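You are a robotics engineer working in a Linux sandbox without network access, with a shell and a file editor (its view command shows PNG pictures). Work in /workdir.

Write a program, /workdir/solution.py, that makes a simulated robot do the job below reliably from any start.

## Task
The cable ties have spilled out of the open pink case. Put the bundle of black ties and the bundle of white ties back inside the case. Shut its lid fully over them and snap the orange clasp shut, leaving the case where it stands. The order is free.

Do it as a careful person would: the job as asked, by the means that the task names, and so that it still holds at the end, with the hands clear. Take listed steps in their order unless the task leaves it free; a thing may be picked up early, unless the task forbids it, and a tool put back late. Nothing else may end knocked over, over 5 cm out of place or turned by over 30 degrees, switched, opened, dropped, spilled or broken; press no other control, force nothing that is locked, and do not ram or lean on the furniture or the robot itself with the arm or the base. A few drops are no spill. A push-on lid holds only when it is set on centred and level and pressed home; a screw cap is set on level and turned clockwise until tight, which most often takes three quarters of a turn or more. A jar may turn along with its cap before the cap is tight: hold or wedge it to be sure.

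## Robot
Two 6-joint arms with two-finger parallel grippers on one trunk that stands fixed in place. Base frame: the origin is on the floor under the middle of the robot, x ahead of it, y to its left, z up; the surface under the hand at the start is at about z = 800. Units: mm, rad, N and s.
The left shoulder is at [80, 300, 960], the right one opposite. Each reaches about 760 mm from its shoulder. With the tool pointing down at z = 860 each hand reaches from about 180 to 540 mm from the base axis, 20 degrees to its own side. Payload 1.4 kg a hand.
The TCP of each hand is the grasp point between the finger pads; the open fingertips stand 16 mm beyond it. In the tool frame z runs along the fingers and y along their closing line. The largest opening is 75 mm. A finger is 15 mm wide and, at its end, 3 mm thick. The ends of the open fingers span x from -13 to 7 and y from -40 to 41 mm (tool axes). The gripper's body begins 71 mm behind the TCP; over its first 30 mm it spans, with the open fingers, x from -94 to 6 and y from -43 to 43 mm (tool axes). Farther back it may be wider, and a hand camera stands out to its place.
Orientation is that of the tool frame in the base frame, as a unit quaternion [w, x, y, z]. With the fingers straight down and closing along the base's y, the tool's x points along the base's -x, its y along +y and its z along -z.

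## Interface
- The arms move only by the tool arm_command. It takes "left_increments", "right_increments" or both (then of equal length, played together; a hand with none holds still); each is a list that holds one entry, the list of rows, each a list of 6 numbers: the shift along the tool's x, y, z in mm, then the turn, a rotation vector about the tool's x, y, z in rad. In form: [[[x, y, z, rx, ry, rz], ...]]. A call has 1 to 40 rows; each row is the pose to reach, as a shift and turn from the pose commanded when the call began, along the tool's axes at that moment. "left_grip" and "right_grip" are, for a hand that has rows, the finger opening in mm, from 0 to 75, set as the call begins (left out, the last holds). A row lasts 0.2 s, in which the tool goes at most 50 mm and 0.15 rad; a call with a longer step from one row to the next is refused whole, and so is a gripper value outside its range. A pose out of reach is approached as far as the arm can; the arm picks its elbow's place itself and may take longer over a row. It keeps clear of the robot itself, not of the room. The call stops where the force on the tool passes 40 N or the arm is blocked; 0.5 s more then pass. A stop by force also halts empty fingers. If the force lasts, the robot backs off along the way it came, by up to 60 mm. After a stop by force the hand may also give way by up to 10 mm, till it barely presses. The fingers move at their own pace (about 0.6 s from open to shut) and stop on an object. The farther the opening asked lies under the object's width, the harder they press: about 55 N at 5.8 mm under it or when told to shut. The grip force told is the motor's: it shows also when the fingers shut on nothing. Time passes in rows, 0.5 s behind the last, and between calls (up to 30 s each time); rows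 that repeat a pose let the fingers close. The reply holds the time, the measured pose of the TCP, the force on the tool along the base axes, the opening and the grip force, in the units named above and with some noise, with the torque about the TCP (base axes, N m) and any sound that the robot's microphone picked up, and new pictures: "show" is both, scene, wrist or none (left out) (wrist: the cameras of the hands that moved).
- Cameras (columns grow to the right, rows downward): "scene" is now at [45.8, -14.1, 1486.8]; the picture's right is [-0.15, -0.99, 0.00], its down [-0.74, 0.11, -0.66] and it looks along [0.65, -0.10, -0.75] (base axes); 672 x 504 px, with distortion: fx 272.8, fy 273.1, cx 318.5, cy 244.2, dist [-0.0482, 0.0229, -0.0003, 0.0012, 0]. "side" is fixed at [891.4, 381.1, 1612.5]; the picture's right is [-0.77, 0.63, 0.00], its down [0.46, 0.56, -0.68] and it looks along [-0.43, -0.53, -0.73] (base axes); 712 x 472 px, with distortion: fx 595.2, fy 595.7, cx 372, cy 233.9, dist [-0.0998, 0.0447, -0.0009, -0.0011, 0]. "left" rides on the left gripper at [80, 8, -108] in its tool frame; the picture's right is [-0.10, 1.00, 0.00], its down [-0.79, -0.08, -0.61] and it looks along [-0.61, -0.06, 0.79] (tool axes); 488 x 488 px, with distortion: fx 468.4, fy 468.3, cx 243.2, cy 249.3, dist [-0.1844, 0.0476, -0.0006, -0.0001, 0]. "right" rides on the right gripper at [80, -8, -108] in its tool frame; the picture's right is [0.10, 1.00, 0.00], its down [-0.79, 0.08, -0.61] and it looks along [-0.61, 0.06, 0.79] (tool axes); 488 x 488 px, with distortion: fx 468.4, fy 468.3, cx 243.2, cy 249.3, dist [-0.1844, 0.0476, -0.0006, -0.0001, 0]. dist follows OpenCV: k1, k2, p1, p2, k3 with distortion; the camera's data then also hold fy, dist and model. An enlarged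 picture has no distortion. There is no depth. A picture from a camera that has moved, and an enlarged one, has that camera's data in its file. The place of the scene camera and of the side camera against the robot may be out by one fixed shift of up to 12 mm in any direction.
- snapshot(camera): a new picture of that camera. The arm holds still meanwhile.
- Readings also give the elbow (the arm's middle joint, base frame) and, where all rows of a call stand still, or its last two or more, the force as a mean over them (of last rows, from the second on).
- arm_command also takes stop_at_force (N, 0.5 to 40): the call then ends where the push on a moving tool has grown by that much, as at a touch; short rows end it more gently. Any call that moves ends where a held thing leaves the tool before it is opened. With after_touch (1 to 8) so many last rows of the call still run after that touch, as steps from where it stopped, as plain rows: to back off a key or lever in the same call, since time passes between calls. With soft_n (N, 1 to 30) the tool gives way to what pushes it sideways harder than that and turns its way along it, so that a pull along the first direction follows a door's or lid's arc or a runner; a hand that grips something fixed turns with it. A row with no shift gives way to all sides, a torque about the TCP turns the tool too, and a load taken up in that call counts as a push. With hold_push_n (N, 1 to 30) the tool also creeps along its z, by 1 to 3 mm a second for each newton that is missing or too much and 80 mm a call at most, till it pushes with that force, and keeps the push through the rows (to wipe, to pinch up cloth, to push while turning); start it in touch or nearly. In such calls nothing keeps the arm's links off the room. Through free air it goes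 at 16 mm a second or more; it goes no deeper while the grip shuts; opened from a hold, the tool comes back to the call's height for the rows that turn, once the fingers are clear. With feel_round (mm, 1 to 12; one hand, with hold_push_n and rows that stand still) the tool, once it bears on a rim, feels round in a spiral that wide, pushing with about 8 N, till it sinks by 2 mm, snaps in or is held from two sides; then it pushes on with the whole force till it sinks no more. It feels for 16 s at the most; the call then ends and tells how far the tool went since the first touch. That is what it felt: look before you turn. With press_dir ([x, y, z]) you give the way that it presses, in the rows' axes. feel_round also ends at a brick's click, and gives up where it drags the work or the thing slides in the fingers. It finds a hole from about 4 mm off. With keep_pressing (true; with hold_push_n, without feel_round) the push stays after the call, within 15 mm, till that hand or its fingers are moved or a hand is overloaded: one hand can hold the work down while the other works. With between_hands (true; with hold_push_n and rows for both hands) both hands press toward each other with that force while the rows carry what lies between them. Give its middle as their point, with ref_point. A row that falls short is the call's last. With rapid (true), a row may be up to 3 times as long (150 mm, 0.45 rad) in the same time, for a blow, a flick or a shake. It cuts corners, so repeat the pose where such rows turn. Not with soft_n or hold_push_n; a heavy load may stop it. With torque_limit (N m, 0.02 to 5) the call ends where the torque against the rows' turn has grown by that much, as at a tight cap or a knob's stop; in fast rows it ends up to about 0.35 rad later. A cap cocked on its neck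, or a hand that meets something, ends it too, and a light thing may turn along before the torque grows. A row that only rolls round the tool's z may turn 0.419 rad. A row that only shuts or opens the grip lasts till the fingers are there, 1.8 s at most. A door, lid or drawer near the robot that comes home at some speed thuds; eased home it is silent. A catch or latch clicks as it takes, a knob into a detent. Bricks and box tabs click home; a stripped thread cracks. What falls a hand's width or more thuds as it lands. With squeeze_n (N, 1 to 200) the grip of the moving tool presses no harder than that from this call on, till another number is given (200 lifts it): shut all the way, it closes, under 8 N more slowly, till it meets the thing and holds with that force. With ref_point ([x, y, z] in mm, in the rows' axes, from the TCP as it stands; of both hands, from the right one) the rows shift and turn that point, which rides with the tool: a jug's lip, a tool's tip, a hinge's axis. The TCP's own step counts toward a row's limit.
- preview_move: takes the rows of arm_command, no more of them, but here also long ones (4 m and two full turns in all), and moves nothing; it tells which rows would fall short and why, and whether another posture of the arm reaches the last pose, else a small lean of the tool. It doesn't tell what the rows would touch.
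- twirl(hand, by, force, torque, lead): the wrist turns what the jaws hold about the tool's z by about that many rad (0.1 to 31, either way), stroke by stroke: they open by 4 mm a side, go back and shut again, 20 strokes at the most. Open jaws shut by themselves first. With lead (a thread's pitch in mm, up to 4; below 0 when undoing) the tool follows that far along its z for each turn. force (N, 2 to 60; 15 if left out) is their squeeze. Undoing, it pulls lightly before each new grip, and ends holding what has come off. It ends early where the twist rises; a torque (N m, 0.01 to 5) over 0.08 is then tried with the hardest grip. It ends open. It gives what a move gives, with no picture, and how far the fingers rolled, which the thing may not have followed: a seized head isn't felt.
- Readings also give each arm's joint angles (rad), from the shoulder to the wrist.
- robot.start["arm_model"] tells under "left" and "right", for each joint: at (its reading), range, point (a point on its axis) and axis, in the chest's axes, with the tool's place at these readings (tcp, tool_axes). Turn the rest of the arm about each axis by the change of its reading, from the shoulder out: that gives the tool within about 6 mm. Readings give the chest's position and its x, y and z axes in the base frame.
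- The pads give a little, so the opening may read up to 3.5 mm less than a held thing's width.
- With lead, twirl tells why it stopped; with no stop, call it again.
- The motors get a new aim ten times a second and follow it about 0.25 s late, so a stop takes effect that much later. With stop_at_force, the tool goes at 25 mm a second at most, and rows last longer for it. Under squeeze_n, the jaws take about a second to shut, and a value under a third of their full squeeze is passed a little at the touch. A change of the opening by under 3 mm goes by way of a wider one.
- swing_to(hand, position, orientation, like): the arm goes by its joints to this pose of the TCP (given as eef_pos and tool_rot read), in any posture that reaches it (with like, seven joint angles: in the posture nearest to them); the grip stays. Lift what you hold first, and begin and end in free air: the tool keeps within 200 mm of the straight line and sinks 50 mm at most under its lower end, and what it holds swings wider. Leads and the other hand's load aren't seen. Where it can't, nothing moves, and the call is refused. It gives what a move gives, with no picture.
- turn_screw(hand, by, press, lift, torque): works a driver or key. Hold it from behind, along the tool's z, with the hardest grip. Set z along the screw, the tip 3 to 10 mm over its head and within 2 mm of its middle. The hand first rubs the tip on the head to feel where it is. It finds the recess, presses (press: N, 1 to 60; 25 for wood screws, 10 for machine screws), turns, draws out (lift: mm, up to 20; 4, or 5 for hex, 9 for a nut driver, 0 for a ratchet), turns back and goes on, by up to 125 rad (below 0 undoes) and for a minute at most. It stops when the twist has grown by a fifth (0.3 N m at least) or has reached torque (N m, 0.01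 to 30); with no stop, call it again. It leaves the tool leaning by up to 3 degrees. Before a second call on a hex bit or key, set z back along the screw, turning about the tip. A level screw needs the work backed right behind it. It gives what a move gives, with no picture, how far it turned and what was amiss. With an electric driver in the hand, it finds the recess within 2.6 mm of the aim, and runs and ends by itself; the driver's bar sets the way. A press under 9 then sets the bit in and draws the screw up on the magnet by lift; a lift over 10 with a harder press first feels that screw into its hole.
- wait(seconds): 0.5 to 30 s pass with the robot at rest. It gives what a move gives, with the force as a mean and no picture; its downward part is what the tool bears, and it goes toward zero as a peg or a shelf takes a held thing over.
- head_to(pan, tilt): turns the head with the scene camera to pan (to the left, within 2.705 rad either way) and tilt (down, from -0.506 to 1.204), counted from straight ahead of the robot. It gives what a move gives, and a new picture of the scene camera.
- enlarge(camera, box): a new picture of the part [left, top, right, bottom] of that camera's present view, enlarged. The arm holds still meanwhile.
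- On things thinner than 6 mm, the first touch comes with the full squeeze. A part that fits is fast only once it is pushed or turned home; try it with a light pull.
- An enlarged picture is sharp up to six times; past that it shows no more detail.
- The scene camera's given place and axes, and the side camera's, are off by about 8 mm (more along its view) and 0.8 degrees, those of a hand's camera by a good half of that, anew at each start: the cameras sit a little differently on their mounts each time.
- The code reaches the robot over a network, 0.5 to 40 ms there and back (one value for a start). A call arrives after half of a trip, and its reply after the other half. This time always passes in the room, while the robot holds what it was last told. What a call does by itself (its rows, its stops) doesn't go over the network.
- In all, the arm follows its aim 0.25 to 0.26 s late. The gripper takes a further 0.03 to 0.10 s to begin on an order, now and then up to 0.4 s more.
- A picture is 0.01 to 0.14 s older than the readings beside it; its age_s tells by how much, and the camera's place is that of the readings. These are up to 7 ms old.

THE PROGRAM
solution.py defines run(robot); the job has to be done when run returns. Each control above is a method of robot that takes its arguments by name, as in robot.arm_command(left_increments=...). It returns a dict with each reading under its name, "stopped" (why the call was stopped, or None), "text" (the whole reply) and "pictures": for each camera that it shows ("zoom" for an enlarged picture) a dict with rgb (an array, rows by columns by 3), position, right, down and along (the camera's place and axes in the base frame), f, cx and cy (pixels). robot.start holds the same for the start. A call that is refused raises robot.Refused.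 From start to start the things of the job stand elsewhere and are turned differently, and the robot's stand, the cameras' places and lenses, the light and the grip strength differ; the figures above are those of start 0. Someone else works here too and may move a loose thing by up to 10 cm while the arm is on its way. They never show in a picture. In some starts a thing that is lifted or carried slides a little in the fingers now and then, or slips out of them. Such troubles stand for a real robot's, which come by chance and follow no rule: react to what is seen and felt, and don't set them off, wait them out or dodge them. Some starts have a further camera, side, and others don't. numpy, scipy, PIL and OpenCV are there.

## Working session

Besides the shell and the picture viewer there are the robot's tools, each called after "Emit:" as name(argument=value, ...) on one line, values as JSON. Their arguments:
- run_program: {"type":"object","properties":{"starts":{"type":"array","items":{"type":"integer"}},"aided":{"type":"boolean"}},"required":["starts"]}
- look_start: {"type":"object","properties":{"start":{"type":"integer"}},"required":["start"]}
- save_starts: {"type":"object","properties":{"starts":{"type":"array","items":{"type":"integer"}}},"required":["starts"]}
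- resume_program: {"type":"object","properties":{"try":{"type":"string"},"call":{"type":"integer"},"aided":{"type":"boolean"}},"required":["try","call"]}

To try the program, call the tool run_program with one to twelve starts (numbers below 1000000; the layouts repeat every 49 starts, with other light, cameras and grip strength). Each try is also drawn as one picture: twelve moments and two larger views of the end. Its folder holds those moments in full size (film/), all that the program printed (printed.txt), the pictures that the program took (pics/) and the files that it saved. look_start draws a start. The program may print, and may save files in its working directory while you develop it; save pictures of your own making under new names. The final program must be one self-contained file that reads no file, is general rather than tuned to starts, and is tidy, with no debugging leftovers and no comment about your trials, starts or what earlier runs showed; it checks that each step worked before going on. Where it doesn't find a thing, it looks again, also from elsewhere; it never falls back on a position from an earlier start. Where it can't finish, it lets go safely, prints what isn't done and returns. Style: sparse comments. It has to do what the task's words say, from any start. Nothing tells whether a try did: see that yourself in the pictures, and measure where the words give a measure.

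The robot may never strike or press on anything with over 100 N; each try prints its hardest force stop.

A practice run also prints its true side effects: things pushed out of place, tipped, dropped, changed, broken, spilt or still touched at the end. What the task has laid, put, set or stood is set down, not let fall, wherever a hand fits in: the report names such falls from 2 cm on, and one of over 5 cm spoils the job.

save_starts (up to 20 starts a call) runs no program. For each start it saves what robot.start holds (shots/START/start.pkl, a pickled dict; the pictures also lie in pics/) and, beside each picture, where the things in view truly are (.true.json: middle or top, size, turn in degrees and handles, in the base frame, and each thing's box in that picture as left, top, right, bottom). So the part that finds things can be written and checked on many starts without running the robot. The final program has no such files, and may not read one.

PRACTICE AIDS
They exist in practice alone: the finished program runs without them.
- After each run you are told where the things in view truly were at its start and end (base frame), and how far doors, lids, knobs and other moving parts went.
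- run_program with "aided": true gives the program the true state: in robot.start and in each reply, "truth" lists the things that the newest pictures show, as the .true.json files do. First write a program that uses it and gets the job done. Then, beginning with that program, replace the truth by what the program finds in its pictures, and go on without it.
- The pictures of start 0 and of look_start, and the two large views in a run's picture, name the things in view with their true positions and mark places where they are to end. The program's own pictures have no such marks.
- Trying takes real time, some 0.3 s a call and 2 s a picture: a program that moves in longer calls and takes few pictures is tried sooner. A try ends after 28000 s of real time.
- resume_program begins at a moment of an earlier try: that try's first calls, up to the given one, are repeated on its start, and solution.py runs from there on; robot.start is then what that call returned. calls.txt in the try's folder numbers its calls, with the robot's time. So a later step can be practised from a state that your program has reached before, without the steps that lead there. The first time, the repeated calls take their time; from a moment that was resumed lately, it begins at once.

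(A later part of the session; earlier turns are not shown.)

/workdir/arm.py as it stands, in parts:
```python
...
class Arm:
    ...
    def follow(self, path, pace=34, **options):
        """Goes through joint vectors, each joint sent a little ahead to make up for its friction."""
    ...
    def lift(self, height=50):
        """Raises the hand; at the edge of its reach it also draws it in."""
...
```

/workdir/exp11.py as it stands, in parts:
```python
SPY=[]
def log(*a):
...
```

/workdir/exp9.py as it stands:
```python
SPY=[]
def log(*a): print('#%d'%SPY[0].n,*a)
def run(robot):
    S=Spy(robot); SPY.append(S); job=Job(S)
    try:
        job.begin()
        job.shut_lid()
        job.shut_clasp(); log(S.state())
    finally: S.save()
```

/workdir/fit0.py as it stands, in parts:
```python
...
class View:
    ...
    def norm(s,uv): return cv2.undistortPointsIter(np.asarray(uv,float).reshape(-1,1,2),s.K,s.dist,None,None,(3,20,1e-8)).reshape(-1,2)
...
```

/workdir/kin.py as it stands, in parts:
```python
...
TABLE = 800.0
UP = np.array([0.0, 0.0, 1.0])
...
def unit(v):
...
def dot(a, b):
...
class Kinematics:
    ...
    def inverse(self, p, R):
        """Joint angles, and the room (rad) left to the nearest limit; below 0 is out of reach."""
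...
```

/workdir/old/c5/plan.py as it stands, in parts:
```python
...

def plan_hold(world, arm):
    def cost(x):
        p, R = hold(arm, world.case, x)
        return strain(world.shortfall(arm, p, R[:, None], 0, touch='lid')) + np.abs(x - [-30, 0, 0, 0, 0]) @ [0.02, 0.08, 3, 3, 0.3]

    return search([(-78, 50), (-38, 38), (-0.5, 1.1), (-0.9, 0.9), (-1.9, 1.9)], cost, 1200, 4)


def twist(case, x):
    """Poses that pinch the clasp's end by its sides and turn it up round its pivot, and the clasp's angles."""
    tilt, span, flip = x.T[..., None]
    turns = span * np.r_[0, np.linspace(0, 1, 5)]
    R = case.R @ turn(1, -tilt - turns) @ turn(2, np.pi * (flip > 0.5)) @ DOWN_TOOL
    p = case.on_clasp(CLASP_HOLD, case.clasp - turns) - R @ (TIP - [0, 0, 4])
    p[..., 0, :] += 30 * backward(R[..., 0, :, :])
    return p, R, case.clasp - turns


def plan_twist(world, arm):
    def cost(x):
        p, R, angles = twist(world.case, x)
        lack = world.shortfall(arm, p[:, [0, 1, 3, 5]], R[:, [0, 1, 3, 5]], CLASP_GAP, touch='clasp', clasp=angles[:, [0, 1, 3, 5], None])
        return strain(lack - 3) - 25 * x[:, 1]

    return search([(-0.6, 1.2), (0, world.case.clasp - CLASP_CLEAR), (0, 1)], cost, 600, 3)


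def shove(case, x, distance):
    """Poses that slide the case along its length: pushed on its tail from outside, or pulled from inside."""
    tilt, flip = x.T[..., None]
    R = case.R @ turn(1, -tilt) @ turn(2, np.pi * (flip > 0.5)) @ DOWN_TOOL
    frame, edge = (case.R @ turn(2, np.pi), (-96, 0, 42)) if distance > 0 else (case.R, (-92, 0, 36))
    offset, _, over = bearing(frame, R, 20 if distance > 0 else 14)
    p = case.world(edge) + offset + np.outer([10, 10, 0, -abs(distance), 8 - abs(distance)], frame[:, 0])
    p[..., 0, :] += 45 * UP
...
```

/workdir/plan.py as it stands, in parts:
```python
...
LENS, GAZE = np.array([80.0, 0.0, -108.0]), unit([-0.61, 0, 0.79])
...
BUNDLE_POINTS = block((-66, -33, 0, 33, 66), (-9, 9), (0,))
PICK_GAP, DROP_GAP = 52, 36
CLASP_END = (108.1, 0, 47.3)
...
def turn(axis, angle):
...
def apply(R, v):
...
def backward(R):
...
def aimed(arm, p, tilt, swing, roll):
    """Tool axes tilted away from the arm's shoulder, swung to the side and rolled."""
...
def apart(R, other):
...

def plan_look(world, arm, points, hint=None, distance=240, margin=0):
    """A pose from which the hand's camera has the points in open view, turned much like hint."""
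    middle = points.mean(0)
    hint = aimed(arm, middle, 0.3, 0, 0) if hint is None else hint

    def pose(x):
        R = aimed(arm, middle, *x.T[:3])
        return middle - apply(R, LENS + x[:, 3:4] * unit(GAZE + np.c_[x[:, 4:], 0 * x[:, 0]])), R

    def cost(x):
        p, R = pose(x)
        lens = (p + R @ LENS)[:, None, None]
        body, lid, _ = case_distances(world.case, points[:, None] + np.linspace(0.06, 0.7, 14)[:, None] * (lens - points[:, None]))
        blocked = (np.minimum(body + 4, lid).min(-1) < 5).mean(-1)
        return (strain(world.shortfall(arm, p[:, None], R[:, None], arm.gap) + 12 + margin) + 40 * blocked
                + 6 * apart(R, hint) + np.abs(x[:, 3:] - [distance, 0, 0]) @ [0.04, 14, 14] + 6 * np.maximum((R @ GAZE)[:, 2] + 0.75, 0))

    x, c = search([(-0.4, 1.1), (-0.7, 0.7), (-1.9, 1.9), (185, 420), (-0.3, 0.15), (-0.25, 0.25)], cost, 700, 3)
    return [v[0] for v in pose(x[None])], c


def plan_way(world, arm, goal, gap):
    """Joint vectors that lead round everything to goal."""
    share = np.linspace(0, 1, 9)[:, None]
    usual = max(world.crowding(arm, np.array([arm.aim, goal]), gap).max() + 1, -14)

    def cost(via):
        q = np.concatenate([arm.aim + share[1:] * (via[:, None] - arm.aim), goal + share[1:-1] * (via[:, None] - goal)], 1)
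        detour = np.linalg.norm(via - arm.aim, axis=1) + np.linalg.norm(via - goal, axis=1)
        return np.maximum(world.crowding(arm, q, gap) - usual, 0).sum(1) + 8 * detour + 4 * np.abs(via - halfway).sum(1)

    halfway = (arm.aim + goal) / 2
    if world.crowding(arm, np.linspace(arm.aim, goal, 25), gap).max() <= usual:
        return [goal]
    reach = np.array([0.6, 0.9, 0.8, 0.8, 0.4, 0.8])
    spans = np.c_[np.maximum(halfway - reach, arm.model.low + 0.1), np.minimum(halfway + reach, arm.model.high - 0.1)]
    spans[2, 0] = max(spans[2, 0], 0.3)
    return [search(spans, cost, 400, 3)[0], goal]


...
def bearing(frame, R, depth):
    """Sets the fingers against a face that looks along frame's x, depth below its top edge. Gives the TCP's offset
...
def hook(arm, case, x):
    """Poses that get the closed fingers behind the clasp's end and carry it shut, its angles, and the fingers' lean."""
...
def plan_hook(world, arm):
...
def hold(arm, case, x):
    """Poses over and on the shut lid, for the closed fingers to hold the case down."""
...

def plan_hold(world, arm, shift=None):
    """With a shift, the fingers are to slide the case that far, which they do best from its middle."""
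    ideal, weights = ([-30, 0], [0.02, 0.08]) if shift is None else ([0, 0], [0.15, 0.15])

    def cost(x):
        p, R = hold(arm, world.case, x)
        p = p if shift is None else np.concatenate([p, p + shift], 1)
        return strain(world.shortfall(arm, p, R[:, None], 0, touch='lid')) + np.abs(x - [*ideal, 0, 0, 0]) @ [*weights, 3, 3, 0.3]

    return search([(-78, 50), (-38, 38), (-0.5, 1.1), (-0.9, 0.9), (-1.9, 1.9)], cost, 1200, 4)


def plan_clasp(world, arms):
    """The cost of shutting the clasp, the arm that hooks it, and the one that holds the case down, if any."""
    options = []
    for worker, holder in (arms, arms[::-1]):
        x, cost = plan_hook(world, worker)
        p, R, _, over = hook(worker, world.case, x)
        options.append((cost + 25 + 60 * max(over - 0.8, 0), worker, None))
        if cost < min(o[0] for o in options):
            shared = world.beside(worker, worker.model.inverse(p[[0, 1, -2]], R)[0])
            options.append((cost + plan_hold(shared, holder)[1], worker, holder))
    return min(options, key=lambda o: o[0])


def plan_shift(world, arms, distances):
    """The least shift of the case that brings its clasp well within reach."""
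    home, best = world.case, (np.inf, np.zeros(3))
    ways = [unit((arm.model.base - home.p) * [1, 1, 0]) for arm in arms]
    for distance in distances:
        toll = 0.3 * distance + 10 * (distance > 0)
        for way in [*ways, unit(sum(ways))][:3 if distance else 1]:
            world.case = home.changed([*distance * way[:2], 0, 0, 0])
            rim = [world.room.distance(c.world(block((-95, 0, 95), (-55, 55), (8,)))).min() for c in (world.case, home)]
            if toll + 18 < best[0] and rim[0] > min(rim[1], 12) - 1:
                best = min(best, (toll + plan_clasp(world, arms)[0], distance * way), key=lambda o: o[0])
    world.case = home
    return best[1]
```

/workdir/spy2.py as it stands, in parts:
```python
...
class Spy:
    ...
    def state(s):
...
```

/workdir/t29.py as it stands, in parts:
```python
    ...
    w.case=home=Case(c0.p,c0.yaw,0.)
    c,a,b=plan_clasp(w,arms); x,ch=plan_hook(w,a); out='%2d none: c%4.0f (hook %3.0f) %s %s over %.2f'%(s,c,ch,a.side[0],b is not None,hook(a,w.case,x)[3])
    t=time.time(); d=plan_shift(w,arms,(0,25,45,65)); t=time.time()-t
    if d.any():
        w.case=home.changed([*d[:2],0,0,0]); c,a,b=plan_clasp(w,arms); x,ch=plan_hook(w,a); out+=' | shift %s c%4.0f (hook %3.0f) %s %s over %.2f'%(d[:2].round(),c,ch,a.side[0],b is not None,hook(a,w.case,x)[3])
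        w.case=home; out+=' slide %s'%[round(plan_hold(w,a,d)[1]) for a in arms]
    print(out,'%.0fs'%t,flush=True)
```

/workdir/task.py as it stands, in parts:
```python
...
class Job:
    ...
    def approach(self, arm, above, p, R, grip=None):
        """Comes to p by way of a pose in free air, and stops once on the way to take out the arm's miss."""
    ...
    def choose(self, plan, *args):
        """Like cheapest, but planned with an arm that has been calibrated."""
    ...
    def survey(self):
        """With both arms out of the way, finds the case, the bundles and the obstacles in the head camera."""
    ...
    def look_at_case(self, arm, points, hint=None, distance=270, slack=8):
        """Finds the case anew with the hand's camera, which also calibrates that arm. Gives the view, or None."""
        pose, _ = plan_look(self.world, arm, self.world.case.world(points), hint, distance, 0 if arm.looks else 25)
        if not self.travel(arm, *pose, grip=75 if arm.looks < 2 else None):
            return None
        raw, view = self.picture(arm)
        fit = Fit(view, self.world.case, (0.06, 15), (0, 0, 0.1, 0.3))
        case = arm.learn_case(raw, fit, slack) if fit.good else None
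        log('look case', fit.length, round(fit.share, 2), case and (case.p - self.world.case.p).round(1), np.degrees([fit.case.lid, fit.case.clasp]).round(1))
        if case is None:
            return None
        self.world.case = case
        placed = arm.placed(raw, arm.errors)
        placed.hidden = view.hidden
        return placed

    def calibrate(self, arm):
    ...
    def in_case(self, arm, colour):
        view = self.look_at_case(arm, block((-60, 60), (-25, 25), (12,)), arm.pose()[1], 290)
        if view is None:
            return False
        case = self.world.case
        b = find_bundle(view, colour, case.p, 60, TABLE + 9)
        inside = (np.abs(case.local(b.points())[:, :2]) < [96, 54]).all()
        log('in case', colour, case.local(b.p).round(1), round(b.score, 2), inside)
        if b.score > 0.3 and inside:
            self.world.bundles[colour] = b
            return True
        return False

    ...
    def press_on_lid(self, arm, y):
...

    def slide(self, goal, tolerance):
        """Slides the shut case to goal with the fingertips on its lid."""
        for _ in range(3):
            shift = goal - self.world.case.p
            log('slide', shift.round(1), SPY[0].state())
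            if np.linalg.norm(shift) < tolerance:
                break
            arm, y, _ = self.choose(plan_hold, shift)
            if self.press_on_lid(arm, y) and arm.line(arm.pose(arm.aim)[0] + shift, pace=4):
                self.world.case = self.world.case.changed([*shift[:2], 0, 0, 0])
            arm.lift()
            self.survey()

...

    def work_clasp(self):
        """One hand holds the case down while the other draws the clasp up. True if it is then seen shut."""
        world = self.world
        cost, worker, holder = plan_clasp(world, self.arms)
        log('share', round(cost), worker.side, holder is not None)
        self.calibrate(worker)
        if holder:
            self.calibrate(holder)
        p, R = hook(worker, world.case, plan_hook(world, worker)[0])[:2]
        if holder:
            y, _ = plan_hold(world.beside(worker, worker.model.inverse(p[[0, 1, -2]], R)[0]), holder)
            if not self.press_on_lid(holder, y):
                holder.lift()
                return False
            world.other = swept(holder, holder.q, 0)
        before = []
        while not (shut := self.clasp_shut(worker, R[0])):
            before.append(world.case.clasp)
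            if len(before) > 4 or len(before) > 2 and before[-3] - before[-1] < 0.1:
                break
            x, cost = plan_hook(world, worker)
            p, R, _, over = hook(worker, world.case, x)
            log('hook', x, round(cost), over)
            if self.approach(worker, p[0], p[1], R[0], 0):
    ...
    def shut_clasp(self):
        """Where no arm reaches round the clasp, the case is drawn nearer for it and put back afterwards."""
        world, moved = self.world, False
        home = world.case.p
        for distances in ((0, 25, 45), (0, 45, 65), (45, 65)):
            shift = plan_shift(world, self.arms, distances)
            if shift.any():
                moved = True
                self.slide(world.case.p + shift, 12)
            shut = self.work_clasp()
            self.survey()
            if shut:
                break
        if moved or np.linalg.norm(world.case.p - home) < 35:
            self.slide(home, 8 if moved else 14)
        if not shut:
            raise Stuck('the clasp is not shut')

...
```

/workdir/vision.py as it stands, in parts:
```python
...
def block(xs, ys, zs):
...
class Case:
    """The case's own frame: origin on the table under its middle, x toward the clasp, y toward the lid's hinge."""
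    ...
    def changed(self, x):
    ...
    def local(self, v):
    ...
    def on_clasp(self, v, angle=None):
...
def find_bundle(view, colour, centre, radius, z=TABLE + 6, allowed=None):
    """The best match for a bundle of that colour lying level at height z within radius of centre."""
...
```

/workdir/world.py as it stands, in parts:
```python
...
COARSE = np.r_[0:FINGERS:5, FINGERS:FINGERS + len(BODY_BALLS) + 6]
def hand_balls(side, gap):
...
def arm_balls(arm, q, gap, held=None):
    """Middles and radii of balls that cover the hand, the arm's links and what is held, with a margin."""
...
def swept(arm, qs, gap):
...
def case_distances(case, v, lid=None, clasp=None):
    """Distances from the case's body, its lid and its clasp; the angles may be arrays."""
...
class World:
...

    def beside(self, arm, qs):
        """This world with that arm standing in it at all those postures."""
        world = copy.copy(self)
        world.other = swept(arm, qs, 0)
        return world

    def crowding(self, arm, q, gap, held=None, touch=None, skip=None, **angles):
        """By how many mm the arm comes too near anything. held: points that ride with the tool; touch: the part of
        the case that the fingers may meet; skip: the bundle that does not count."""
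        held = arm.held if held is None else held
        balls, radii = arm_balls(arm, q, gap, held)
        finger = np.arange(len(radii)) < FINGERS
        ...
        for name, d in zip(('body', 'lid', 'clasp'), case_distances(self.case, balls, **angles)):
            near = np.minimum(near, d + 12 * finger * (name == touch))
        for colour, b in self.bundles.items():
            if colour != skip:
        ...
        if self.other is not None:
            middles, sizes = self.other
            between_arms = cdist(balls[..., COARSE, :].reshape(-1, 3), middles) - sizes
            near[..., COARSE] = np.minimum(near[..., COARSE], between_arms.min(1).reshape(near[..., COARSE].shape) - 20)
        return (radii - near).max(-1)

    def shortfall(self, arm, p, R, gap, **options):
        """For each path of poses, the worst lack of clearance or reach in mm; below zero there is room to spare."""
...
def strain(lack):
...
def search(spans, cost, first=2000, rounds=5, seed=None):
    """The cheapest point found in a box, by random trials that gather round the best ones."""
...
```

```bash
cd /workdir; python3 - <<'EOF'
s=open('plan.py').read()
a=s.index("def plan_look("); b=s.index("def plan_way(")
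s=s[:a]+'''def plan_look(world, arm, points, hint=None, distance=240, margin=0):
    """A pose from which the hand's camera has the points in open view, turned much like hint."""
    middle = points.mean(0)
    hint = aimed(arm, middle, 0.3, 0, 0) if hint is None else hint
    gap = OPEN if arm.held is None else arm.gap
    hand = hand_balls(arm.side, gap)[:-3] - [*LENS, 0]

    def pose(x):
        R = aimed(arm, middle, *x.T[:3])
        return middle - apply(R, LENS + x[:, 3:4] * unit(GAZE + np.c_[x[:, 4:], 0 * x[:, 0]])), R

    def cost(x):
        p, R = pose(x)
        sight = points - (p + R @ LENS)[:, None]
        line = points[:, None] - np.linspace(0.06, 0.9, 16)[:, None] * sight[:, :, None]
        body, lid, _ = case_distances(world.case, line)
        blocked = np.minimum(body + 4, lid).min(-1) < 3
        if world.other is not None:
            blocked |= world.from_other(line).min(-1) < 0
        rays = unit(sight @ R)
        blocked |= (np.linalg.norm(np.cross(rays[:, :, None], hand[:, :3]), axis=-1) < hand[:, 3] + 5).any(-1) | (rays @ GAZE < 0.9)
        return (strain(world.shortfall(arm, p[:, None], R[:, None], gap) + 12 + margin) + 40 * blocked.mean(-1)
                + 6 * apart(R, hint) + np.abs(x[:, 3:] - [distance, 0, 0]) @ [0.04, 14, 14] + 6 * np.maximum((R @ GAZE)[:, 2] + 0.75, 0))

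    x, c = search([(-0.4, 1.1), (-0.7, 0.7), (-1.9, 1.9), (185, 420), (-0.3, 0.25), (-0.25, 0.25)], cost, 700, 3)
    return [v[0] for v in pose(x[None])], c


'''+s[b:]
s=s.replace("PICK_GAP, DROP_GAP = 52, 36","OPEN, PICK_GAP, DROP_GAP = 75, 52, 36")
a=s.index("def plan_hold("); b=s.index("def plan_clasp(")
s=s[:a]+'''def plan_hold(world, arm):
    def cost(x):
        p, R = hold(arm, world.case, x)
        return strain(world.shortfall(arm, p, R[:, None], 0, touch='lid')) + np.abs(x - [-30, 0, 0, 0, 0]) @ [0.02, 0.08, 3, 3, 0.3]

    return search([(-78, 50), (-38, 38), (-0.5, 1.1), (-0.9, 0.9), (-1.9, 1.9)], cost, 1200, 4)


def shove(arm, case, shift, x):
    """Poses that push the shut case by one end, in line with its middle; the shift they give, and the fingers' lean."""
    across, depth, tilt, swing, roll = x.T
    frame = case.R @ turn(2, np.pi * (shift @ case.R[:, 0] > 0))
    R = aimed(arm, case.p, tilt, swing, roll)
    offset, _, over = bearing(frame, R, depth)
    lever = 96.5 * frame[:, 0] + across[..., None] * frame[:, 1]
    gained = unit(lever) * dot(unit(lever), shift)[..., None]
    p, off = case.p + lever + 44.6 * UP + offset, 10 * frame[:, 0]
    return np.stack([p + off + 40 * backward(R), p + off, p, p + gained, p + gained + off], -2), R, gained, over


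def plan_shove(world, arm, shift):
    beyond = World(world.room, world.case.changed([*3 * shift[:2], 0, 0, 0]))

    def cost(x):
        p, R, gained, over = shove(arm, world.case, shift, x)
        lack = np.maximum(world.shortfall(arm, p[:, :3], R[:, None], 0, touch='lid body'),
                          beyond.shortfall(arm, p[:, 3:], R[:, None], 0, touch='lid body'))
        return (strain(lack) + 0.4 * np.linalg.norm(shift - gained, axis=1) + 3 * over + 40 * np.maximum(over - 0.9, 0)
                + np.abs(x[:, 1:] - [20, 0.1, 0, 0]) @ [0.6, 1, 2, 0.3])

    return search([(-42, 42), (8, 20), (-0.5, 1.1), (-0.9, 0.9), (-1.9, 1.9)], cost, 1200, 4)


'''+s[b:]
a=s.index("def plan_shift(")
s=s[:a]+'''def plan_shift(world, arms, distances):
    """The least pull on the case, beside its clasp, that brings the clasp well within reach."""
    home, best = world.case, (np.inf, np.zeros(3))
    for distance in distances:
        toll = 0.3 * distance + 10 * (distance > 0)
        for across in (-36, 36)[:1 + (distance > 0)]:
            shift = distance * home.R @ unit([-96.5, across, 0])
            moved = World(world.room, home.changed([*shift[:2], 0, 0, 0]))
            rim = [world.room.distance(c.world(block((-95, 0, 95), (-55, 55), (8,)))).min() for c in (moved.case, home)]
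            if toll + 18 < best[0] and rim[0] > min(rim[1], 12) - 1:
                pull = min(plan_shove(world, arm, shift)[1] for arm in arms) if distance else 0
                best = min(best, (toll + 0.5 * pull + plan_clasp(moved, arms)[0], shift), key=lambda o: o[0])
    return best[1]
'''
open('plan.py','w').write(s)

s=open('world.py').read()
s=s.replace("touch=None, skip=None, **angles):","touch='', skip=None, **angles):").replace("(name == touch)","(name in touch)").replace("touch: the part of","touch: the parts of")
s=s.replace('''            middles, sizes = self.other
            between_arms = cdist(balls[..., COARSE, :].reshape(-1, 3), middles) - sizes
            near[..., COARSE] = np.minimum(near[..., COARSE], between_arms.min(1).reshape(near[..., COARSE].shape) - 20)
''','''            near[..., COARSE] = np.minimum(near[..., COARSE], self.from_other(balls[..., COARSE, :]) - 26)
''')
s=s.replace('''    def crowding(''','''    def from_other(self, v):
        middles, sizes = self.other
        return (cdist(v.reshape(-1, 3), middles) - sizes).min(1).reshape(v.shape[:-1])

    def crowding(''')
open('world.py','w').write(s)

s=open('task.py').read()
a=s.index("    def slide("); b=s.index("    def work_clasp(")
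s=s[:a]+'''    def slide(self, goal):
        world = self.world
        for _ in range(3):
            shift = goal - world.case.p
            log('slide', shift.round(1), SPY[0].state())
            if abs(shift @ world.case.R[:, 0]) < 9:
                break
            arm, x, cost = self.choose(plan_shove, shift)
            if cost > 45:
                break
            p, R, gained, _ = shove(arm, world.case, shift, x)
            if self.approach(arm, p[0], p[1], R, 0) and arm.follow(arm.model.inverse(p[2:], R)[0], pace=5):
                world.case = world.case.changed([*gained[:2], 0, 0, 0])
            arm.line(arm.pose()[0] + 40 * backward(R))
            self.survey()

    def clasp_shut(self, arm, hint):
        """Looks at the clasp from near by, and from other sides if it is hidden."""
        case = self.world.case
        points = np.r_[block((50,), (-35, 35), (50,)), block((104,), (-14, 14), (52,)), [case.local(case.on_clasp(CLASP_END))]]
        for roll, distance in ((0, 220), (0.8, 280), (-0.8, 280)):
            fit = self.look_at_case(arm, points, turn(2, roll) @ hint, distance)
            log('clasp', fit and np.degrees(fit.cov[10, 10] ** 0.5).round(2), np.degrees(self.world.case.clasp), SPY[0].state())
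            if fit and fit.cov[10, 10] < 0.02 ** 2:
                return fit.case.clasp < 0.06
        return False

'''+s[b:]
s=s.replace('''        """Finds the case anew with the hand's camera, which also calibrates that arm. Gives the view, or None."""''','''        """Finds the case anew with the hand's camera, which also calibrates that arm. Gives the fit, or None."""''')
s=s.replace("grip=75 if arm.looks < 2 else None","grip=OPEN if arm.held is None else None").replace("grip=75","grip=OPEN")
s=s.replace('''        self.world.case = case
        placed = arm.placed(raw, arm.errors)
        placed.hidden = view.hidden
        return placed
''','''        self.world.case, fit.view = case, arm.placed(raw, arm.errors)
        fit.view.hidden = view.hidden
        return fit
''')
s=s.replace('''        view = self.look_at_case(arm, block((-60, 60), (-25, 25), (12,)), arm.pose()[1], 290)
        if view is None:
            return False''','''        fit = self.look_at_case(arm, block((-60, 60), (-25, 25), (12,)), arm.pose()[1], 290)
        if fit is None:
            return False''').replace("b = find_bundle(view, colour, case.p, 60, TABLE + 9)","b = find_bundle(fit.view, colour, case.p, 60, TABLE + 9)")
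s=s.replace("self.slide(world.case.p + shift, 12)","self.slide(world.case.p + shift)")
s=s.replace("""        if moved or np.linalg.norm(world.case.p - home) < 35:
            self.slide(home, 8 if moved else 14)
""","""        if moved:
            self.slide(home)
""")
open('task.py','w').write(s)
EOF
sed -i 's/plan_hold(w,a,d)/plan_shove(w,a,d)/; s/(0,25,45,65)/(0,25,45)/' t29.py
export OMP_NUM_THREADS=1; python3 t29.py "[0,23,25,31,42]" > v/o1.txt & python3 t29.py "[33,40,43,44,5]" > v/o2.txt; wait; sort -n v/o1.txt v/o2.txt; cat > t30.py <<'EOF'
from off import *
for s in eval(sys.argv[1]):
    w,arms=world(s); w.bundles={}; c0=w.case
    w.case=home=Case(c0.p,c0.yaw,0.)
    for ac in(-36,36):
        d=45*home.R@unit([-96.5,ac,0]); w.case=home; x,c=plan_shove(w,arms[0],d); _,_,g,o=shove(arms[0],home,d,x)
        w.case=home.changed([*d[:2],0,0,0]); x2,c2=plan_shove(w,arms[0],-d); xh,ch=plan_hook(w,arms[0])
        print(s,d[:2].round(),'pull',round(c),x,'over %.2f'%o,'| back',round(c2),'| hook',round(ch),hook(arms[0],w.case,xh)[3].round(2),round(plan_clasp(w,arms)[0]))
EOF
python3 t30.py "[0,23,25]" > v/o1.txt & python3 t30.py "[33,40,43,44]" > v/o2.txt; wait; sort -n v/o1.txt v/o2.txt
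```

```text
 0 none: c  58 (hook  55) r True over 2.15 | shift [-16.  42.] c  15 (hook  12) r True over 1.89 slide [9, 1048] 12s
 5 none: c  15 (hook  12) r True over 1.61 3s
23 none: c  79 (hook  75) r True over 2.28 | shift [-44.  -8.] c  37 (hook  34) r True over 2.06 slide [11, 947] 13s
25 none: c  66 (hook  62) r True over 2.22 | shift [-42. -15.] c  27 (hook  24) r True over 2.00 slide [8, 599] 13s
31 none: c  26 (hook  25) l True over 1.97 3s
33 none: c  94 (hook  90) r True over 2.31 | shift [-37.  26.] c  44 (hook  41) r True over 2.12 slide [16, 882] 14s
40 none: c 152 (hook  48) r True over 2.14 | shift [-45.  -7.] c  78 (hook  15) r True over 1.97 slide [5, 62] 7s
42 none: c  18 (hook  13) r True over 1.80 2s
43 none: c  45 (hook  41) r True over 2.09 | shift [-24.   6.] c  23 (hook  19) r True over 2.00 slide [6, 540] 6s
44 none: c  66 (hook  62) r True over 2.21 | shift [-45.  -6.] c  25 (hook  22) r True over 2.01 slide [7, 752] 13s
0 [-16.  42.] pull 9 [-28.47  17.33   0.61  -0.51  -0.12] over 0.89 | back 1 | hook 12 1.89 15
0 [-40.  22.] pull 8 [31.68 13.33  0.78 -0.17 -0.02] over 0.77 | back 0 | hook 13 1.95 16
23 [-39.  23.] pull 11 [-35.99  19.33   0.74  -0.54   1.86] over 1.02 | back 1 | hook 36 2.09 39
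23 [-44.  -8.] pull 11 [35.86 15.49  0.81 -0.1   1.73] over 0.98 | back 1 | hook 34 2.06 37
25 [-42.  16.] pull 6 [-33.83  20.     0.66  -0.46   1.76] over 0.91 | back 1 | hook 25 2.04 29
25 [-42. -15.] pull 8 [34.86 15.22  0.76 -0.04  1.66] over 0.92 | back 1 | hook 24 2.0 27
33 [-37.  26.] pull 16 [-31.51  20.     0.73  -0.71   1.9 ] over 1.10 | back 1 | hook 41 2.12 44
33 [-45.  -4.] pull 14 [34.86 14.02  0.85 -0.23  1.77] over 1.03 | back 1 | hook 43 2.13 46
40 [-29. -34.] pull 4 [36.48 20.    0.65  0.05 -1.84] over 0.83 | back 7 | hook 14 1.96 86
40 [-45.  -7.] pull 5 [-36.42  18.96   0.72   0.1   -1.8 ] over 0.89 | back 1 | hook 15 1.97 78
43 [-40. -21.] pull 4 [35.75 19.29  0.81 -0.   -0.47] over 0.90 | back 3 | hook 14 1.97 20
43 [-44.  10.] pull 6 [-35.81  19.5    0.65  -0.73   1.7 ] over 0.89 | back 1 | hook 13 1.96 18
44 [-38.  25.] pull 9 [-37.09  11.91   0.81  -0.23   0.03] over 0.87 | back 1 | hook 23 1.98 26
44 [-45.  -6.] pull 7 [38.51 19.03  0.74 -0.18  1.73] over 0.92 | back 1 | hook 22 2.01 25
```

```bash
cd /workdir; cat > t31.py <<'EOF'
from off import *
for s in eval(sys.argv[1]):
    w,arms=world(s); w.bundles={}; c0=w.case
    home=Case(c0.p,c0.yaw,0.)
    for ac in(-36,):
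        d=45*home.R@unit([-96.5,ac,0]); w.case=home.changed([*d[:2],0,0,0]); r,l=arms
        x,c=plan_hook(w,r); p,R,_,o=hook(r,w.case,x); y,c2=plan_hold(w.beside(r,r.model.inverse(p[[0,1,-2]],R)[0]),l); print(s,'hook first',x,round(c),o.round(2),y,round(c2))
        y,c2=plan_hold(w,l); p,R=hold(l,w.case,y); x,c=plan_hook(w.beside(l,l.model.inverse(p[1],R)[0]),r); print(s,'hold first',x,round(c),hook(r,w.case,x)[3].round(2),y,round(c2))
        def cost(y):
            p,R=hold(l,w.case,y); b,_=arm_balls(l,l.model.inverse(p[:,1],R)[0],0)
            return strain(w.shortfall(l,p,R[:,None],0,touch='lid'))+0.1*np.linalg.norm(b[:,COARSE]-w.case.world([60,0,100]),axis=-1).min(1)*-1
        y,c2=search([(-78, 50), (-38, 38), (-0.5, 1.1), (-0.9, 0.9), (-1.9, 1.9)],cost,1200,4); p,R=hold(l,w.case,y); x,c=plan_hook(w.beside(l,l.model.inverse(p[1],R)[0]),r); print(s,'far hold',x,round(c),hook(r,w.case,x)[3].round(2),y,round(c2))
        x,c=plan_hook(w,l); print('left',x,c,hook(l,w.case,x)[3])
EOF
export OMP_NUM_THREADS=1; python3 t31.py "[40,31,43]"
```

```text
40 hook first [12.    0.68 -0.34  1.33] 14 1.96 [-14.65  37.13   1.1    0.37   1.9 ] 72
40 hold first [11.65  0.78  0.07 -0.8 ] 35 2.09 [-31.18   0.08   1.08  -0.02  -1.9 ] 4
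40 far hold [ 3.    0.75 -0.37  1.28] 70 2.01 [-78.    38.     1.1    0.15   0.58] -15
left [ 3.    1.1   0.24 -1.9 ] 736.4347494033229 2.3649361686539323
31 hook first [12.    0.57 -0.14  1.6 ] 14 1.97 [-53.41  -0.32   0.97   0.12  -1.29] 4
31 hold first [7.7  0.93 0.6  0.04] 54 2.12 [-31.07   0.03   0.61   0.    -0.3 ] 2
31 far hold [12.    0.57 -0.07  1.61] 13 1.97 [-78.    38.     0.95   0.5    1.37] -16
left [12.    0.96 -0.34  0.81] 13.722900345102694 1.8966047780780575
43 hook first [12.    0.53 -0.44  1.7 ] 14 1.97 [-67.07  11.41   1.1   -0.15  -1.85] 6
43 hold first [ 8.53  0.68 -0.27  0.64] 25 2.01 [-32.68  -0.49   0.8   -0.01   1.9 ] 3
43 far hold [12.    0.53 -0.44  1.7 ] 14 1.97 [-78.    38.     1.1    0.33   1.54] -16
left [ 3.    1.1   0.26 -1.84] 779.4544915722364 2.4662311694353147
```

```bash
cd /workdir; python3 - <<'EOF'
s=open('plan.py').read()
a=s.index("def plan_clasp("); b=s.index("def plan_shift(")
s=s[:a]+'''def plan_clasp(world, arms):
    """The cost of shutting the clasp, the arm that hooks it, and the one that holds the case down, with its plan."""
    options = []
    for worker, holder in (arms, arms[::-1]):
        x, cost = plan_hook(world, worker)
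        p, R, _, over = hook(worker, world.case, x)
        options.append((cost + 25 + 60 * max(over - 0.8, 0), worker, None, None))
        if cost < min(o[0] for o in options):
            y, more = plan_hold(world.beside(worker, p[[0, 1, -2]], R), holder)
            options.append((cost + more, worker, holder, y))
            if more > 12:
                y, more = plan_hold(world, holder)
                cost = plan_hook(world.beside(holder, *hold(holder, world.case, y)), worker)[1]
                options.append((cost + more, worker, holder, y))
    return min(options, key=lambda o: o[0])


'''+s[b:]
s=s.replace("search([(-78, 50), (-38, 38), (-0.5, 1.1), (-0.9, 0.9), (-1.9, 1.9)], cost, 1200, 4)","search([(-78, 50), (-38, 38), (-0.5, 1.2), (-0.9, 0.9), (-1.9, 1.9)], cost, 1200, 4)")
open('plan.py','w').write(s)
s=open('world.py').read()
a=s.index("    def beside("); b=s.index("    def from_other(")
s=s[:a]+'''    def beside(self, arm, p, R):
        """This world with that arm standing in it at all those poses."""
        world = copy.copy(self)
        world.other = swept(arm, arm.model.inverse(p, R)[0], 0)
        return world

'''+s[b:]
open('world.py','w').write(s)
s=open('task.py').read()
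a=s.index("        cost, worker, holder = plan_clasp("); b=s.index("        before = []")
s=s[:a]+'''        while True:
            cost, worker, holder, y = plan_clasp(world, self.arms)
            log('share', round(cost), worker.side, y)
            new = [arm for arm in (worker, holder) if arm and arm.looks < 2]
            if not new:
                break
            for arm in new:
                self.calibrate(arm)
        R = hook(worker, world.case, plan_hook(world, worker)[0])[1]
        if holder:
            if not self.press_on_lid(holder, y):
                holder.lift()
                return False
            world.other = swept(holder, holder.q, 0)
'''+s[b:]
open('task.py','w').write(s)
s=open('t29.py').read().replace("c,a,b=plan_clasp","c,a,b,y=plan_clasp"); open('t29.py','w').write(s)
s=open('exp9.py').read().replace("def log(*a): print('#%d'%SPY[0].n,*a)","def log(*a):\n    if a[0] not in('survey','look case'): print('#%d'%SPY[0].n,*a)"); open('exp9.py','w').write(s)
EOF
export OMP_NUM_THREADS=1; python3 t29.py "[40]"; python3 build.py kin vision arm world plan task spy2 exp9
```

```text
40 none: c 126 (hook  48) r True over 2.14 | shift [-45.  -7.] c  50 (hook  15) r True over 1.97 slide [5, 62] 12s
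```

Emit:
run_program(starts=[44,33,40], aided=true)

```text
start 44: the program crashed; ended at 609 s after 229 calls; force stops 0; side effects: none; picture: runs/025_start44/film.png
truly, at the start (base frame, mm): black cable tie bundle middle [361.0, 3.0, 806.0], turned 26.0 degrees; pink case middle [623.0, -175.0, 818.0], turned -13.0 degrees; white cable tie bundle middle [647.0, 5.0, 806.0], turned -119.0 degrees; pink case lid middle [642.0, -95.0, 889.0], turned to 110.0 degrees (shut 0.0, open 110.0); orange case clasp middle [733.0, -200.0, 815.0], turned to 70.0 degrees (shut 0.0, open 70.0); wound stator middle [370.0, -329.0, 824.0], turned 178.0 degrees; wound stator middle [414.0, -330.0, 861.0], turned -92.0 degrees; wound stator middle [325.0, -422.0, 824.0], turned 179.0 degrees; wound stator middle [369.0, -421.0, 861.0], turned -88.0 degrees; wound stator middle [458.0, -329.0, 898.0], turned 179.0 degrees; green pen middle [292.0, 208.0, 804.0], turned -110.0 degrees; wound stator middle [413.0, -422.0, 898.0], turned -180.0 degrees; wound stator middle [458.0, -330.0, 824.0], turned -89.0 degrees; wound stator middle [413.0, -422.0, 824.0], turned 179.0 degrees; wound stator middle [457.0, -423.0, 861.0], turned 178.0 degrees; wound stator middle [502.0, -329.0, 861.0], turned 179.0 degrees
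truly, at the end (base frame, mm): black cable tie bundle middle [361.0, 3.0, 806.0], turned 26.0 degrees; pink case middle [616.0, -189.0, 818.0], turned -10.0 degrees; white cable tie bundle middle [647.0, 5.0, 806.0], turned -119.0 degrees; pink case lid middle [617.0, -189.0, 841.0], turned to -0.0 degrees (shut 0.0, open 110.0); orange case clasp middle [719.0, -206.0, 829.0], turned to 0.0 degrees (shut 0.0, open 70.0); wound stator middle [372.0, -513.0, 898.0], turned 179.0 degrees; wound stator middle [416.0, -515.0, 935.0], turned 178.0 degrees; wound stator middle [413.0, -422.0, 898.0], turned -180.0 degrees; wound stator middle [329.0, -514.0, 861.0], turned 179.0 degrees; wound stator middle [459.0, -514.0, 972.0], turned 180.0 degrees; wound stator middle [369.0, -421.0, 861.0], turned -88.0 degrees; wound stator middle [457.0, -421.0, 935.0], turned 179.0 degrees; wound stator middle [325.0, -422.0, 824.0], turned 179.0 degrees; wound stator middle [501.0, -421.0, 972.0], turned 179.0 degrees; wound stator middle [402.0, -606.0, 935.0], turned -90.0 degrees; wound stator middle [285.0, -514.0, 824.0], turned -88.0 degrees
truly, parts that move: pink case lid turns from 0 (shut) to 110 (open) degrees: 110 at the start, -0 to 110 on the way, -0 at the end; orange case clasp turns from 0 (shut) to 70 (open) degrees: 70 at the start, 0 to 70 on the way, 0 at the end; black-grip vice lever turns from 0 (shut) to 100 (open) degrees: 0 at the start, 0 to 0 on the way, 0 at the end; black-grip vice jaw slides from -14 (shut) to 2 (open) mm: -0 at the start, -0 to -0 on the way, -0 at the end
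0
#143 clasp 6.12 9.876867554678014 case d[-24.   0.   0.] dyaw -1.0 tilt 0 lid -0.0 clasp 0.0
#148 slide [-44.7  -5.2   0. ] case d[-24.   1.   0.] dyaw -1.0 tilt 0 lid -0.0 clasp 0.1
#148 plan_shove right [36.94 19.85  0.84  0.01  0.74] 3.9
#160 slide [-11.1  -2.6   0. ] case d[-57.  -2.   0.] dyaw 0.0 tilt 0 lid -0.0 clasp 0.1
#160 plan_shove right [39.28 18.85  0.66 -0.09  0.79] 4.1
#170 slide [-1.6 -1.6  0. ] case d[-67.  -3.   0.] dyaw 1.0 tilt 0 lid -0.0 clasp 0.1
#170 share 6 right [-48.37   0.67   0.61   0.01  -1.29]
#180 clasp 3.81 6.917084756026426 case d[-60. -11.   0.] dyaw 2.0 tilt 0 lid -0.0 clasp 0.1
#182 clasp 1.77 6.423834587607054 case d[-60. -11.   0.] dyaw 2.0 tilt 0 lid -0.0 clasp 0.1
#184 clasp 3.95 7.604948285533168 case d[-60. -11.   0.] dyaw 2.0 tilt 0 lid -0.0 clasp 0.1
#184 hook [12.    0.66 -0.01  0.18] 3 0.7750788547230181
#195 clasp 3.45 7.309323169594387 case d[-61. -12.   0.] dyaw 1.0 tilt 0 lid -0.0 clasp 0.0
   # 196 None {'right hand out of reach, approached as far as the arm can': 'row 12 (row 12: the arm would meet the other arm; short by 7.0 mm and 0.052 rad)'}
#196 clasp None 7.309323169594387 case d[-61. -12.   0.] dyaw 1.0 tilt 0 lid -0.0 clasp 0.0
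#198 clasp 2.52 5.305871972378575 case d[-61. -12.   0.] dyaw 1.0 tilt 0 lid -0.0 clasp 0.0
#198 hook [12.    0.66 -0.   -0.03] 2 0.7703794852037628
#209 clasp 2.17 6.625855215016668 case d[-61. -13.   0.] dyaw 1.0 tilt 0 lid -0.0 clasp 0.0
   # 210 None {'right hand out of reach, approached as far as the arm can': 'row 6 (row 6: the arm would meet the other arm; short by 5.0 mm and 0.087 rad)'}
#210 clasp None 6.625855215016668 case d[-61. -13.   0.] dyaw 1.0 tilt 0 lid -0.0 clasp 0.0
#212 clasp 4.22 6.695714469400207 case d[-61. -13.   0.] dyaw 1.0 tilt 0 lid -0.0 clasp 0.0
#217 slide [61.2 10.7  0. ] case d[-61. -13.   0.] dyaw 1.0 tilt 0 lid -0.0 clasp 0.0
#217 plan_shove right [38.77 20.    0.81 -0.02 -0.07] 0.8
#229 slide [ 7.2 11.3  0. ] case d[ -7. -14.   0.] dyaw 3.0 tilt 0 lid -0.0 clasp 0.0
Traceback (most recent call last):
  File "solution.py", line 1437, in run
    job.shut_clasp(); log(S.state())
    ~~~~~~~~~~~~~~^^
  File "solution.py", line 1379, in shut_clasp
    raise Stuck('the clasp is not shut')
<run_path>.Stuck: the clasp is not shut

start 33: the program crashed; ended at 541 s after 205 calls; force stops 0; side effects: none; picture: runs/025_start33/film.png
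truly, at the start (base frame, mm): black cable tie bundle middle [502.0, -7.0, 806.0], turned -85.0 degrees; pink case middle [650.0, -166.0, 818.0], turned -15.0 degrees; white cable tie bundle middle [611.0, -17.0, 806.0], turned 38.0 degrees; pink case lid middle [672.0, -86.0, 889.0], turned to 110.0 degrees (shut 0.0, open 110.0); orange case clasp middle [759.0, -194.0, 815.0], turned to 70.0 degrees (shut 0.0, open 70.0); wound stator middle [470.0, -329.0, 824.0], turned 178.0 degrees; green pen middle [392.0, 238.0, 804.0], turned -110.0 degrees; wound stator middle [514.0, -330.0, 861.0], turned -92.0 degrees; wound stator middle [425.0, -422.0, 824.0], turned 179.0 degrees; wound stator middle [469.0, -421.0, 861.0], turned -88.0 degrees; wound stator middle [558.0, -329.0, 898.0], turned 179.0 degrees; wound stator middle [513.0, -422.0, 898.0], turned -180.0 degrees; wound stator middle [558.0, -330.0, 824.0], turned -89.0 degrees; wound stator middle [557.0, -423.0, 861.0], turned 178.0 degrees; wound stator middle [557.0, -421.0, 935.0], turned 179.0 degrees; wound stator middle [602.0, -329.0, 861.0], turned 179.0 degrees
truly, at the end (base frame, mm): black cable tie bundle middle [502.0, -7.0, 806.0], turned -85.0 degrees; pink case middle [643.0, -173.0, 818.0], turned -15.0 degrees; white cable tie bundle middle [611.0, -17.0, 806.0], turned 38.0 degrees; pink case lid middle [644.0, -174.0, 841.0], turned to -0.0 degrees (shut 0.0, open 110.0); orange case clasp middle [744.0, -199.0, 829.0], turned to 0.1 degrees (shut 0.0, open 70.0); wound stator middle [429.0, -514.0, 861.0], turned 179.0 degrees; wound stator middle [472.0, -513.0, 898.0], turned 179.0 degrees; wound stator middle [385.0, -514.0, 824.0], turned -88.0 degrees; wound stator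 middle [425.0, -422.0, 824.0], turned 179.0 degrees; wound stator middle [469.0, -421.0, 861.0], turned -88.0 degrees; wound stator middle [516.0, -515.0, 935.0], turned 178.0 degrees; wound stator middle [513.0, -422.0, 898.0], turned -180.0 degrees; wound stator middle [414.0, -605.0, 861.0], turned -179.0 degrees; wound stator middle [458.0, -606.0, 898.0], turned 180.0 degrees; wound stator middle [370.0, -607.0, 824.0], turned 179.0 degrees; wound stator middle [559.0, -514.0, 972.0], turned 180.0 degrees
truly, parts that move: pink case lid turns from 0 (shut) to 110 (open) degrees: 110 at the start, -0 to 110 on the way, -0 at the end; orange case clasp turns from 0 (shut) to 70 (open) degrees: 70 at the start, 0 to 70 on the way, 0.1 at the end; black-grip vice lever turns from 0 (shut) to 100 (open) degrees: 0 at the start, 0 to 0 on the way, 0 at the end
hook [12.    0.91  0.01 -0.28] 5 1.097591827065522
#115 clasp 1.82 5.812633879931495 case d[-38.   6.   0.] dyaw 1.0 tilt 0 lid -0.0 clasp 0.0
#117 clasp 0.98 7.64282293796983 case d[-38.   6.   0.] dyaw 1.0 tilt 0 lid -0.0 clasp 0.0
#117 hook [12.    0.88  0.06 -0.12] 5 1.0166059685889988
#128 clasp 2.56 5.379697767516833 case d[-44.   7.   0.] dyaw 1.0 tilt 0 lid -0.0 clasp 0.0
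#130 clasp 1.38 6.69794313657354 case d[-44.   7.   0.] dyaw 1.0 tilt 0 lid -0.0 clasp 0.0
#132 clasp 3.97 11.039941853882379 case d[-44.   7.   0.] dyaw 1.0 tilt 0 lid -0.0 clasp 0.0
#137 slide [-44.8  -4.7   0. ] case d[-44.   7.   0.] dyaw 1.0 tilt 0 lid -0.0 clasp 0.0
#137 plan_shove right [33.84 17.35  0.85 -0.06  0.87] 5.8
#148 slide [-7.9 -2.   0. ] case d[-81.   4.   0.] dyaw 1.0 tilt 0 lid -0.0 clasp 0.1
#148 share 6 right [-33.77  -0.04   0.57  -0.     1.9 ]
#156 clasp 2.61 7.290794287657023 case d[-74.  -1.   0.] dyaw 2.0 tilt 0 lid -0.0 clasp 0.1
#158 clasp 1.64 6.051343909080355 case d[-74.  -1.   0.] dyaw 2.0 tilt 0 lid -0.0 clasp 0.1
#160 clasp 2.72 8.277688050977927 case d[-74.  -1.   0.] dyaw 2.0 tilt 0 lid -0.0 clasp 0.1
#160 hook [12.    0.72 -0.    0.2 ] 4 0.8336529237627122
#171 clasp 3.02 12.09418337293123 case d[-74.  -1.   0.] dyaw 2.0 tilt 0 lid -0.0 clasp 0.0
#173 clasp 1.52 6.559554736731293 case d[-74.  -1.   0.] dyaw 2.0 tilt 0 lid -0.0 clasp 0.0
#175 clasp 4.38 6.484883242825674 case d[-74.  -1.   0.] dyaw 2.0 tilt 0 lid -0.0 clasp 0.0
#175 hook [12.    0.71  0.04  0.18] 3 0.7808611406491417
#185 clasp 2.92 5.726286431373769 case d[-74.  -2.   0.] dyaw 2.0 tilt 0 lid -0.0 clasp 0.0
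#187 clasp 1.62 7.815073706233987 case d[-73.  -2.   0.] dyaw 2.0 tilt 0 lid -0.0 clasp 0.0
#189 clasp 2.94 7.889395850211771 case d[-73.  -2.   0.] dyaw 2.0 tilt 0 lid -0.0 clasp 0.0
#194 slide [73.2 -2.1  0. ] case d[-73.  -2.   0.] dyaw 2.0 tilt 0 lid -0.0 clasp 0.0
#194 plan_shove right [19.61 19.98  0.19  0.01 -1.25] 0.7
#205 slide [6.8 2.9 0. ] case d[-7. -7.  0.] dyaw 0.0 tilt 0 lid -0.0 clasp 0.1
Traceback (most recent call last):
  File "solution.py", line 1437, in run
    job.shut_clasp(); log(S.state())
    ~~~~~~~~~~~~~~^^
  File "solution.py", line 1379, in shut_clasp
    raise Stuck('the clasp is not shut')
<run_path>.Stuck: the clasp is not shut

start 40: the program ran to its end; ended at 208 s after 80 calls; force stops 0; side effects: none; picture: runs/025_start40/film.png
truly, at the start (base frame, mm): black cable tie bundle middle [328.0, -88.0, 806.0], turned 125.0 degrees; pink case middle [625.0, -212.0, 818.0], turned 29.0 degrees; white cable tie bundle middle [647.0, -34.0, 806.0], turned -93.0 degrees; pink case lid middle [585.0, -140.0, 889.0], turned to 110.0 degrees (shut 0.0, open 110.0); orange case clasp middle [723.0, -157.0, 815.0], turned to 70.0 degrees (shut 0.0, open 70.0); wound stator middle [370.0, -379.0, 824.0], turned 178.0 degrees; wound stator middle [414.0, -380.0, 861.0], turned -92.0 degrees; wound stator middle [458.0, -379.0, 898.0], turned 179.0 degrees; green pen middle [292.0, 185.0, 804.0], turned -110.0 degrees; wound stator middle [458.0, -380.0, 824.0], turned -89.0 degrees; wound stator middle [325.0, -472.0, 824.0], turned 179.0 degrees; wound stator middle [369.0, -471.0, 861.0], turned -88.0 degrees; wound stator middle [413.0, -472.0, 898.0], turned -180.0 degrees; wound stator middle [413.0,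 -472.0, 824.0], turned 179.0 degrees; wound stator middle [502.0, -379.0, 861.0], turned 179.0 degrees; wound stator middle [502.0, -381.0, 935.0], turned 180.0 degrees
truly, at the end (base frame, mm): black cable tie bundle middle [328.0, -88.0, 806.0], turned 125.0 degrees; pink case middle [625.0, -211.0, 818.0], turned 31.0 degrees; white cable tie bundle middle [647.0, -34.0, 806.0], turned -93.0 degrees; pink case lid middle [626.0, -212.0, 841.0], turned to -0.0 degrees (shut 0.0, open 110.0); orange case clasp middle [715.0, -158.0, 829.0], turned to 0.0 degrees (shut 0.0, open 70.0); wound stator middle [413.0, -472.0, 898.0], turned -180.0 degrees; wound stator middle [369.0, -471.0, 861.0], turned -88.0 degrees; wound stator middle [457.0, -471.0, 935.0], turned 179.0 degrees; wound stator middle [372.0, -563.0, 898.0], turned 179.0 degrees; wound stator middle [416.0, -565.0, 935.0], turned 178.0 degrees; wound stator middle [325.0, -472.0, 824.0], turned 179.0 degrees; wound stator middle [329.0, -564.0, 861.0], turned 179.0 degrees; wound stator middle [414.0, -380.0, 861.0], turned -92.0 degrees; wound stator middle [459.0, -564.0, 972.0], turned 180.0 degrees; wound stator middle [501.0, -471.0, 972.0], turned 179.0 degrees; wound stator middle [458.0, -379.0, 898.0], turned 179.0 degrees
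truly, parts that move: pink case lid turns from 0 (shut) to 110 (open) degrees: 110 at the start, -0 to 110 on the way, -0 at the end; orange case clasp turns from 0 (shut) to 70 (open) degrees: 70 at the start, 0 to 70 on the way, 0 at the end; black-grip vice lever turns from 0 (shut) to 100 (open) degrees: 0 at the start, 0 to 0 on the way, 0 at the end
#4 plan_lid right [-44.97  25.09   0.33   0.39  -0.03   0.26] 2.9
#8 plan_lid right [-46.47  24.48   0.23   0.38   0.    -0.02] 2.1
   # 12 None {'heard': 'thud'}
#17 lid -0.23500523611053578 case d[1. 0. 0.] dyaw 1.0 tilt 0 lid -0.0 clasp 70.0
#17 slide [-44.5  -6.7   0. ] case d[1. 0. 0.] dyaw 1.0 tilt 0 lid -0.0 clasp 70.0
#17 plan_shove right [-35.85  20.     0.73  -0.24   1.33] 4.0
#29 slide [-13.1   0.1   0. ] case d[-30.  -7.   0.] dyaw 1.0 tilt 0 lid -0.0 clasp 70.0
#29 plan_shove right [-42.    20.     0.57  -0.02  -1.71] 3.7
#41 slide [-0.9  4.   0. ] case d[-42. -11.   0.] dyaw 1.0 tilt 0 lid -0.0 clasp 70.0
#41 share 21 right [-27.41  27.59   1.2    0.37  -1.9 ]
#45 share 21 right [-27.41  30.24   1.2    0.37  -1.9 ]
#51 clasp 2.01 72.83843719296911 case d[-41. -13.   0.] dyaw 1.0 tilt 0 lid -0.0 clasp 70.0
#53 clasp 2.08 73.50654832782692 case d[-41. -13.   0.] dyaw 1.0 tilt 0 lid -0.0 clasp 70.0
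#55 clasp 2.03 73.75283443012695 case d[-41. -13.   0.] dyaw 1.0 tilt 0 lid -0.0 clasp 70.0
#55 hook [12.    0.61 -0.38  1.32] 14 1.9578420245187518
#66 clasp 1.06 -0.5423223986734808 case d[-41. -14.   0.] dyaw 1.0 tilt 0 lid -0.0 clasp 0.0
#71 slide [42.2 12.6  0. ] case d[-41. -13.   0.] dyaw 1.0 tilt 0 lid -0.0 clasp 0.0
#71 plan_shove right [-22.86  20.     0.67   0.     0.06] 1.0
#80 slide [ 1.1 -1.1  0. ] case d[0. 1. 0.] dyaw 2.0 tilt 0 lid -0.0 clasp 0.0
#80 case d[0. 1. 0.] dyaw 2.0 tilt 0 lid -0.0 clasp 0.0
```

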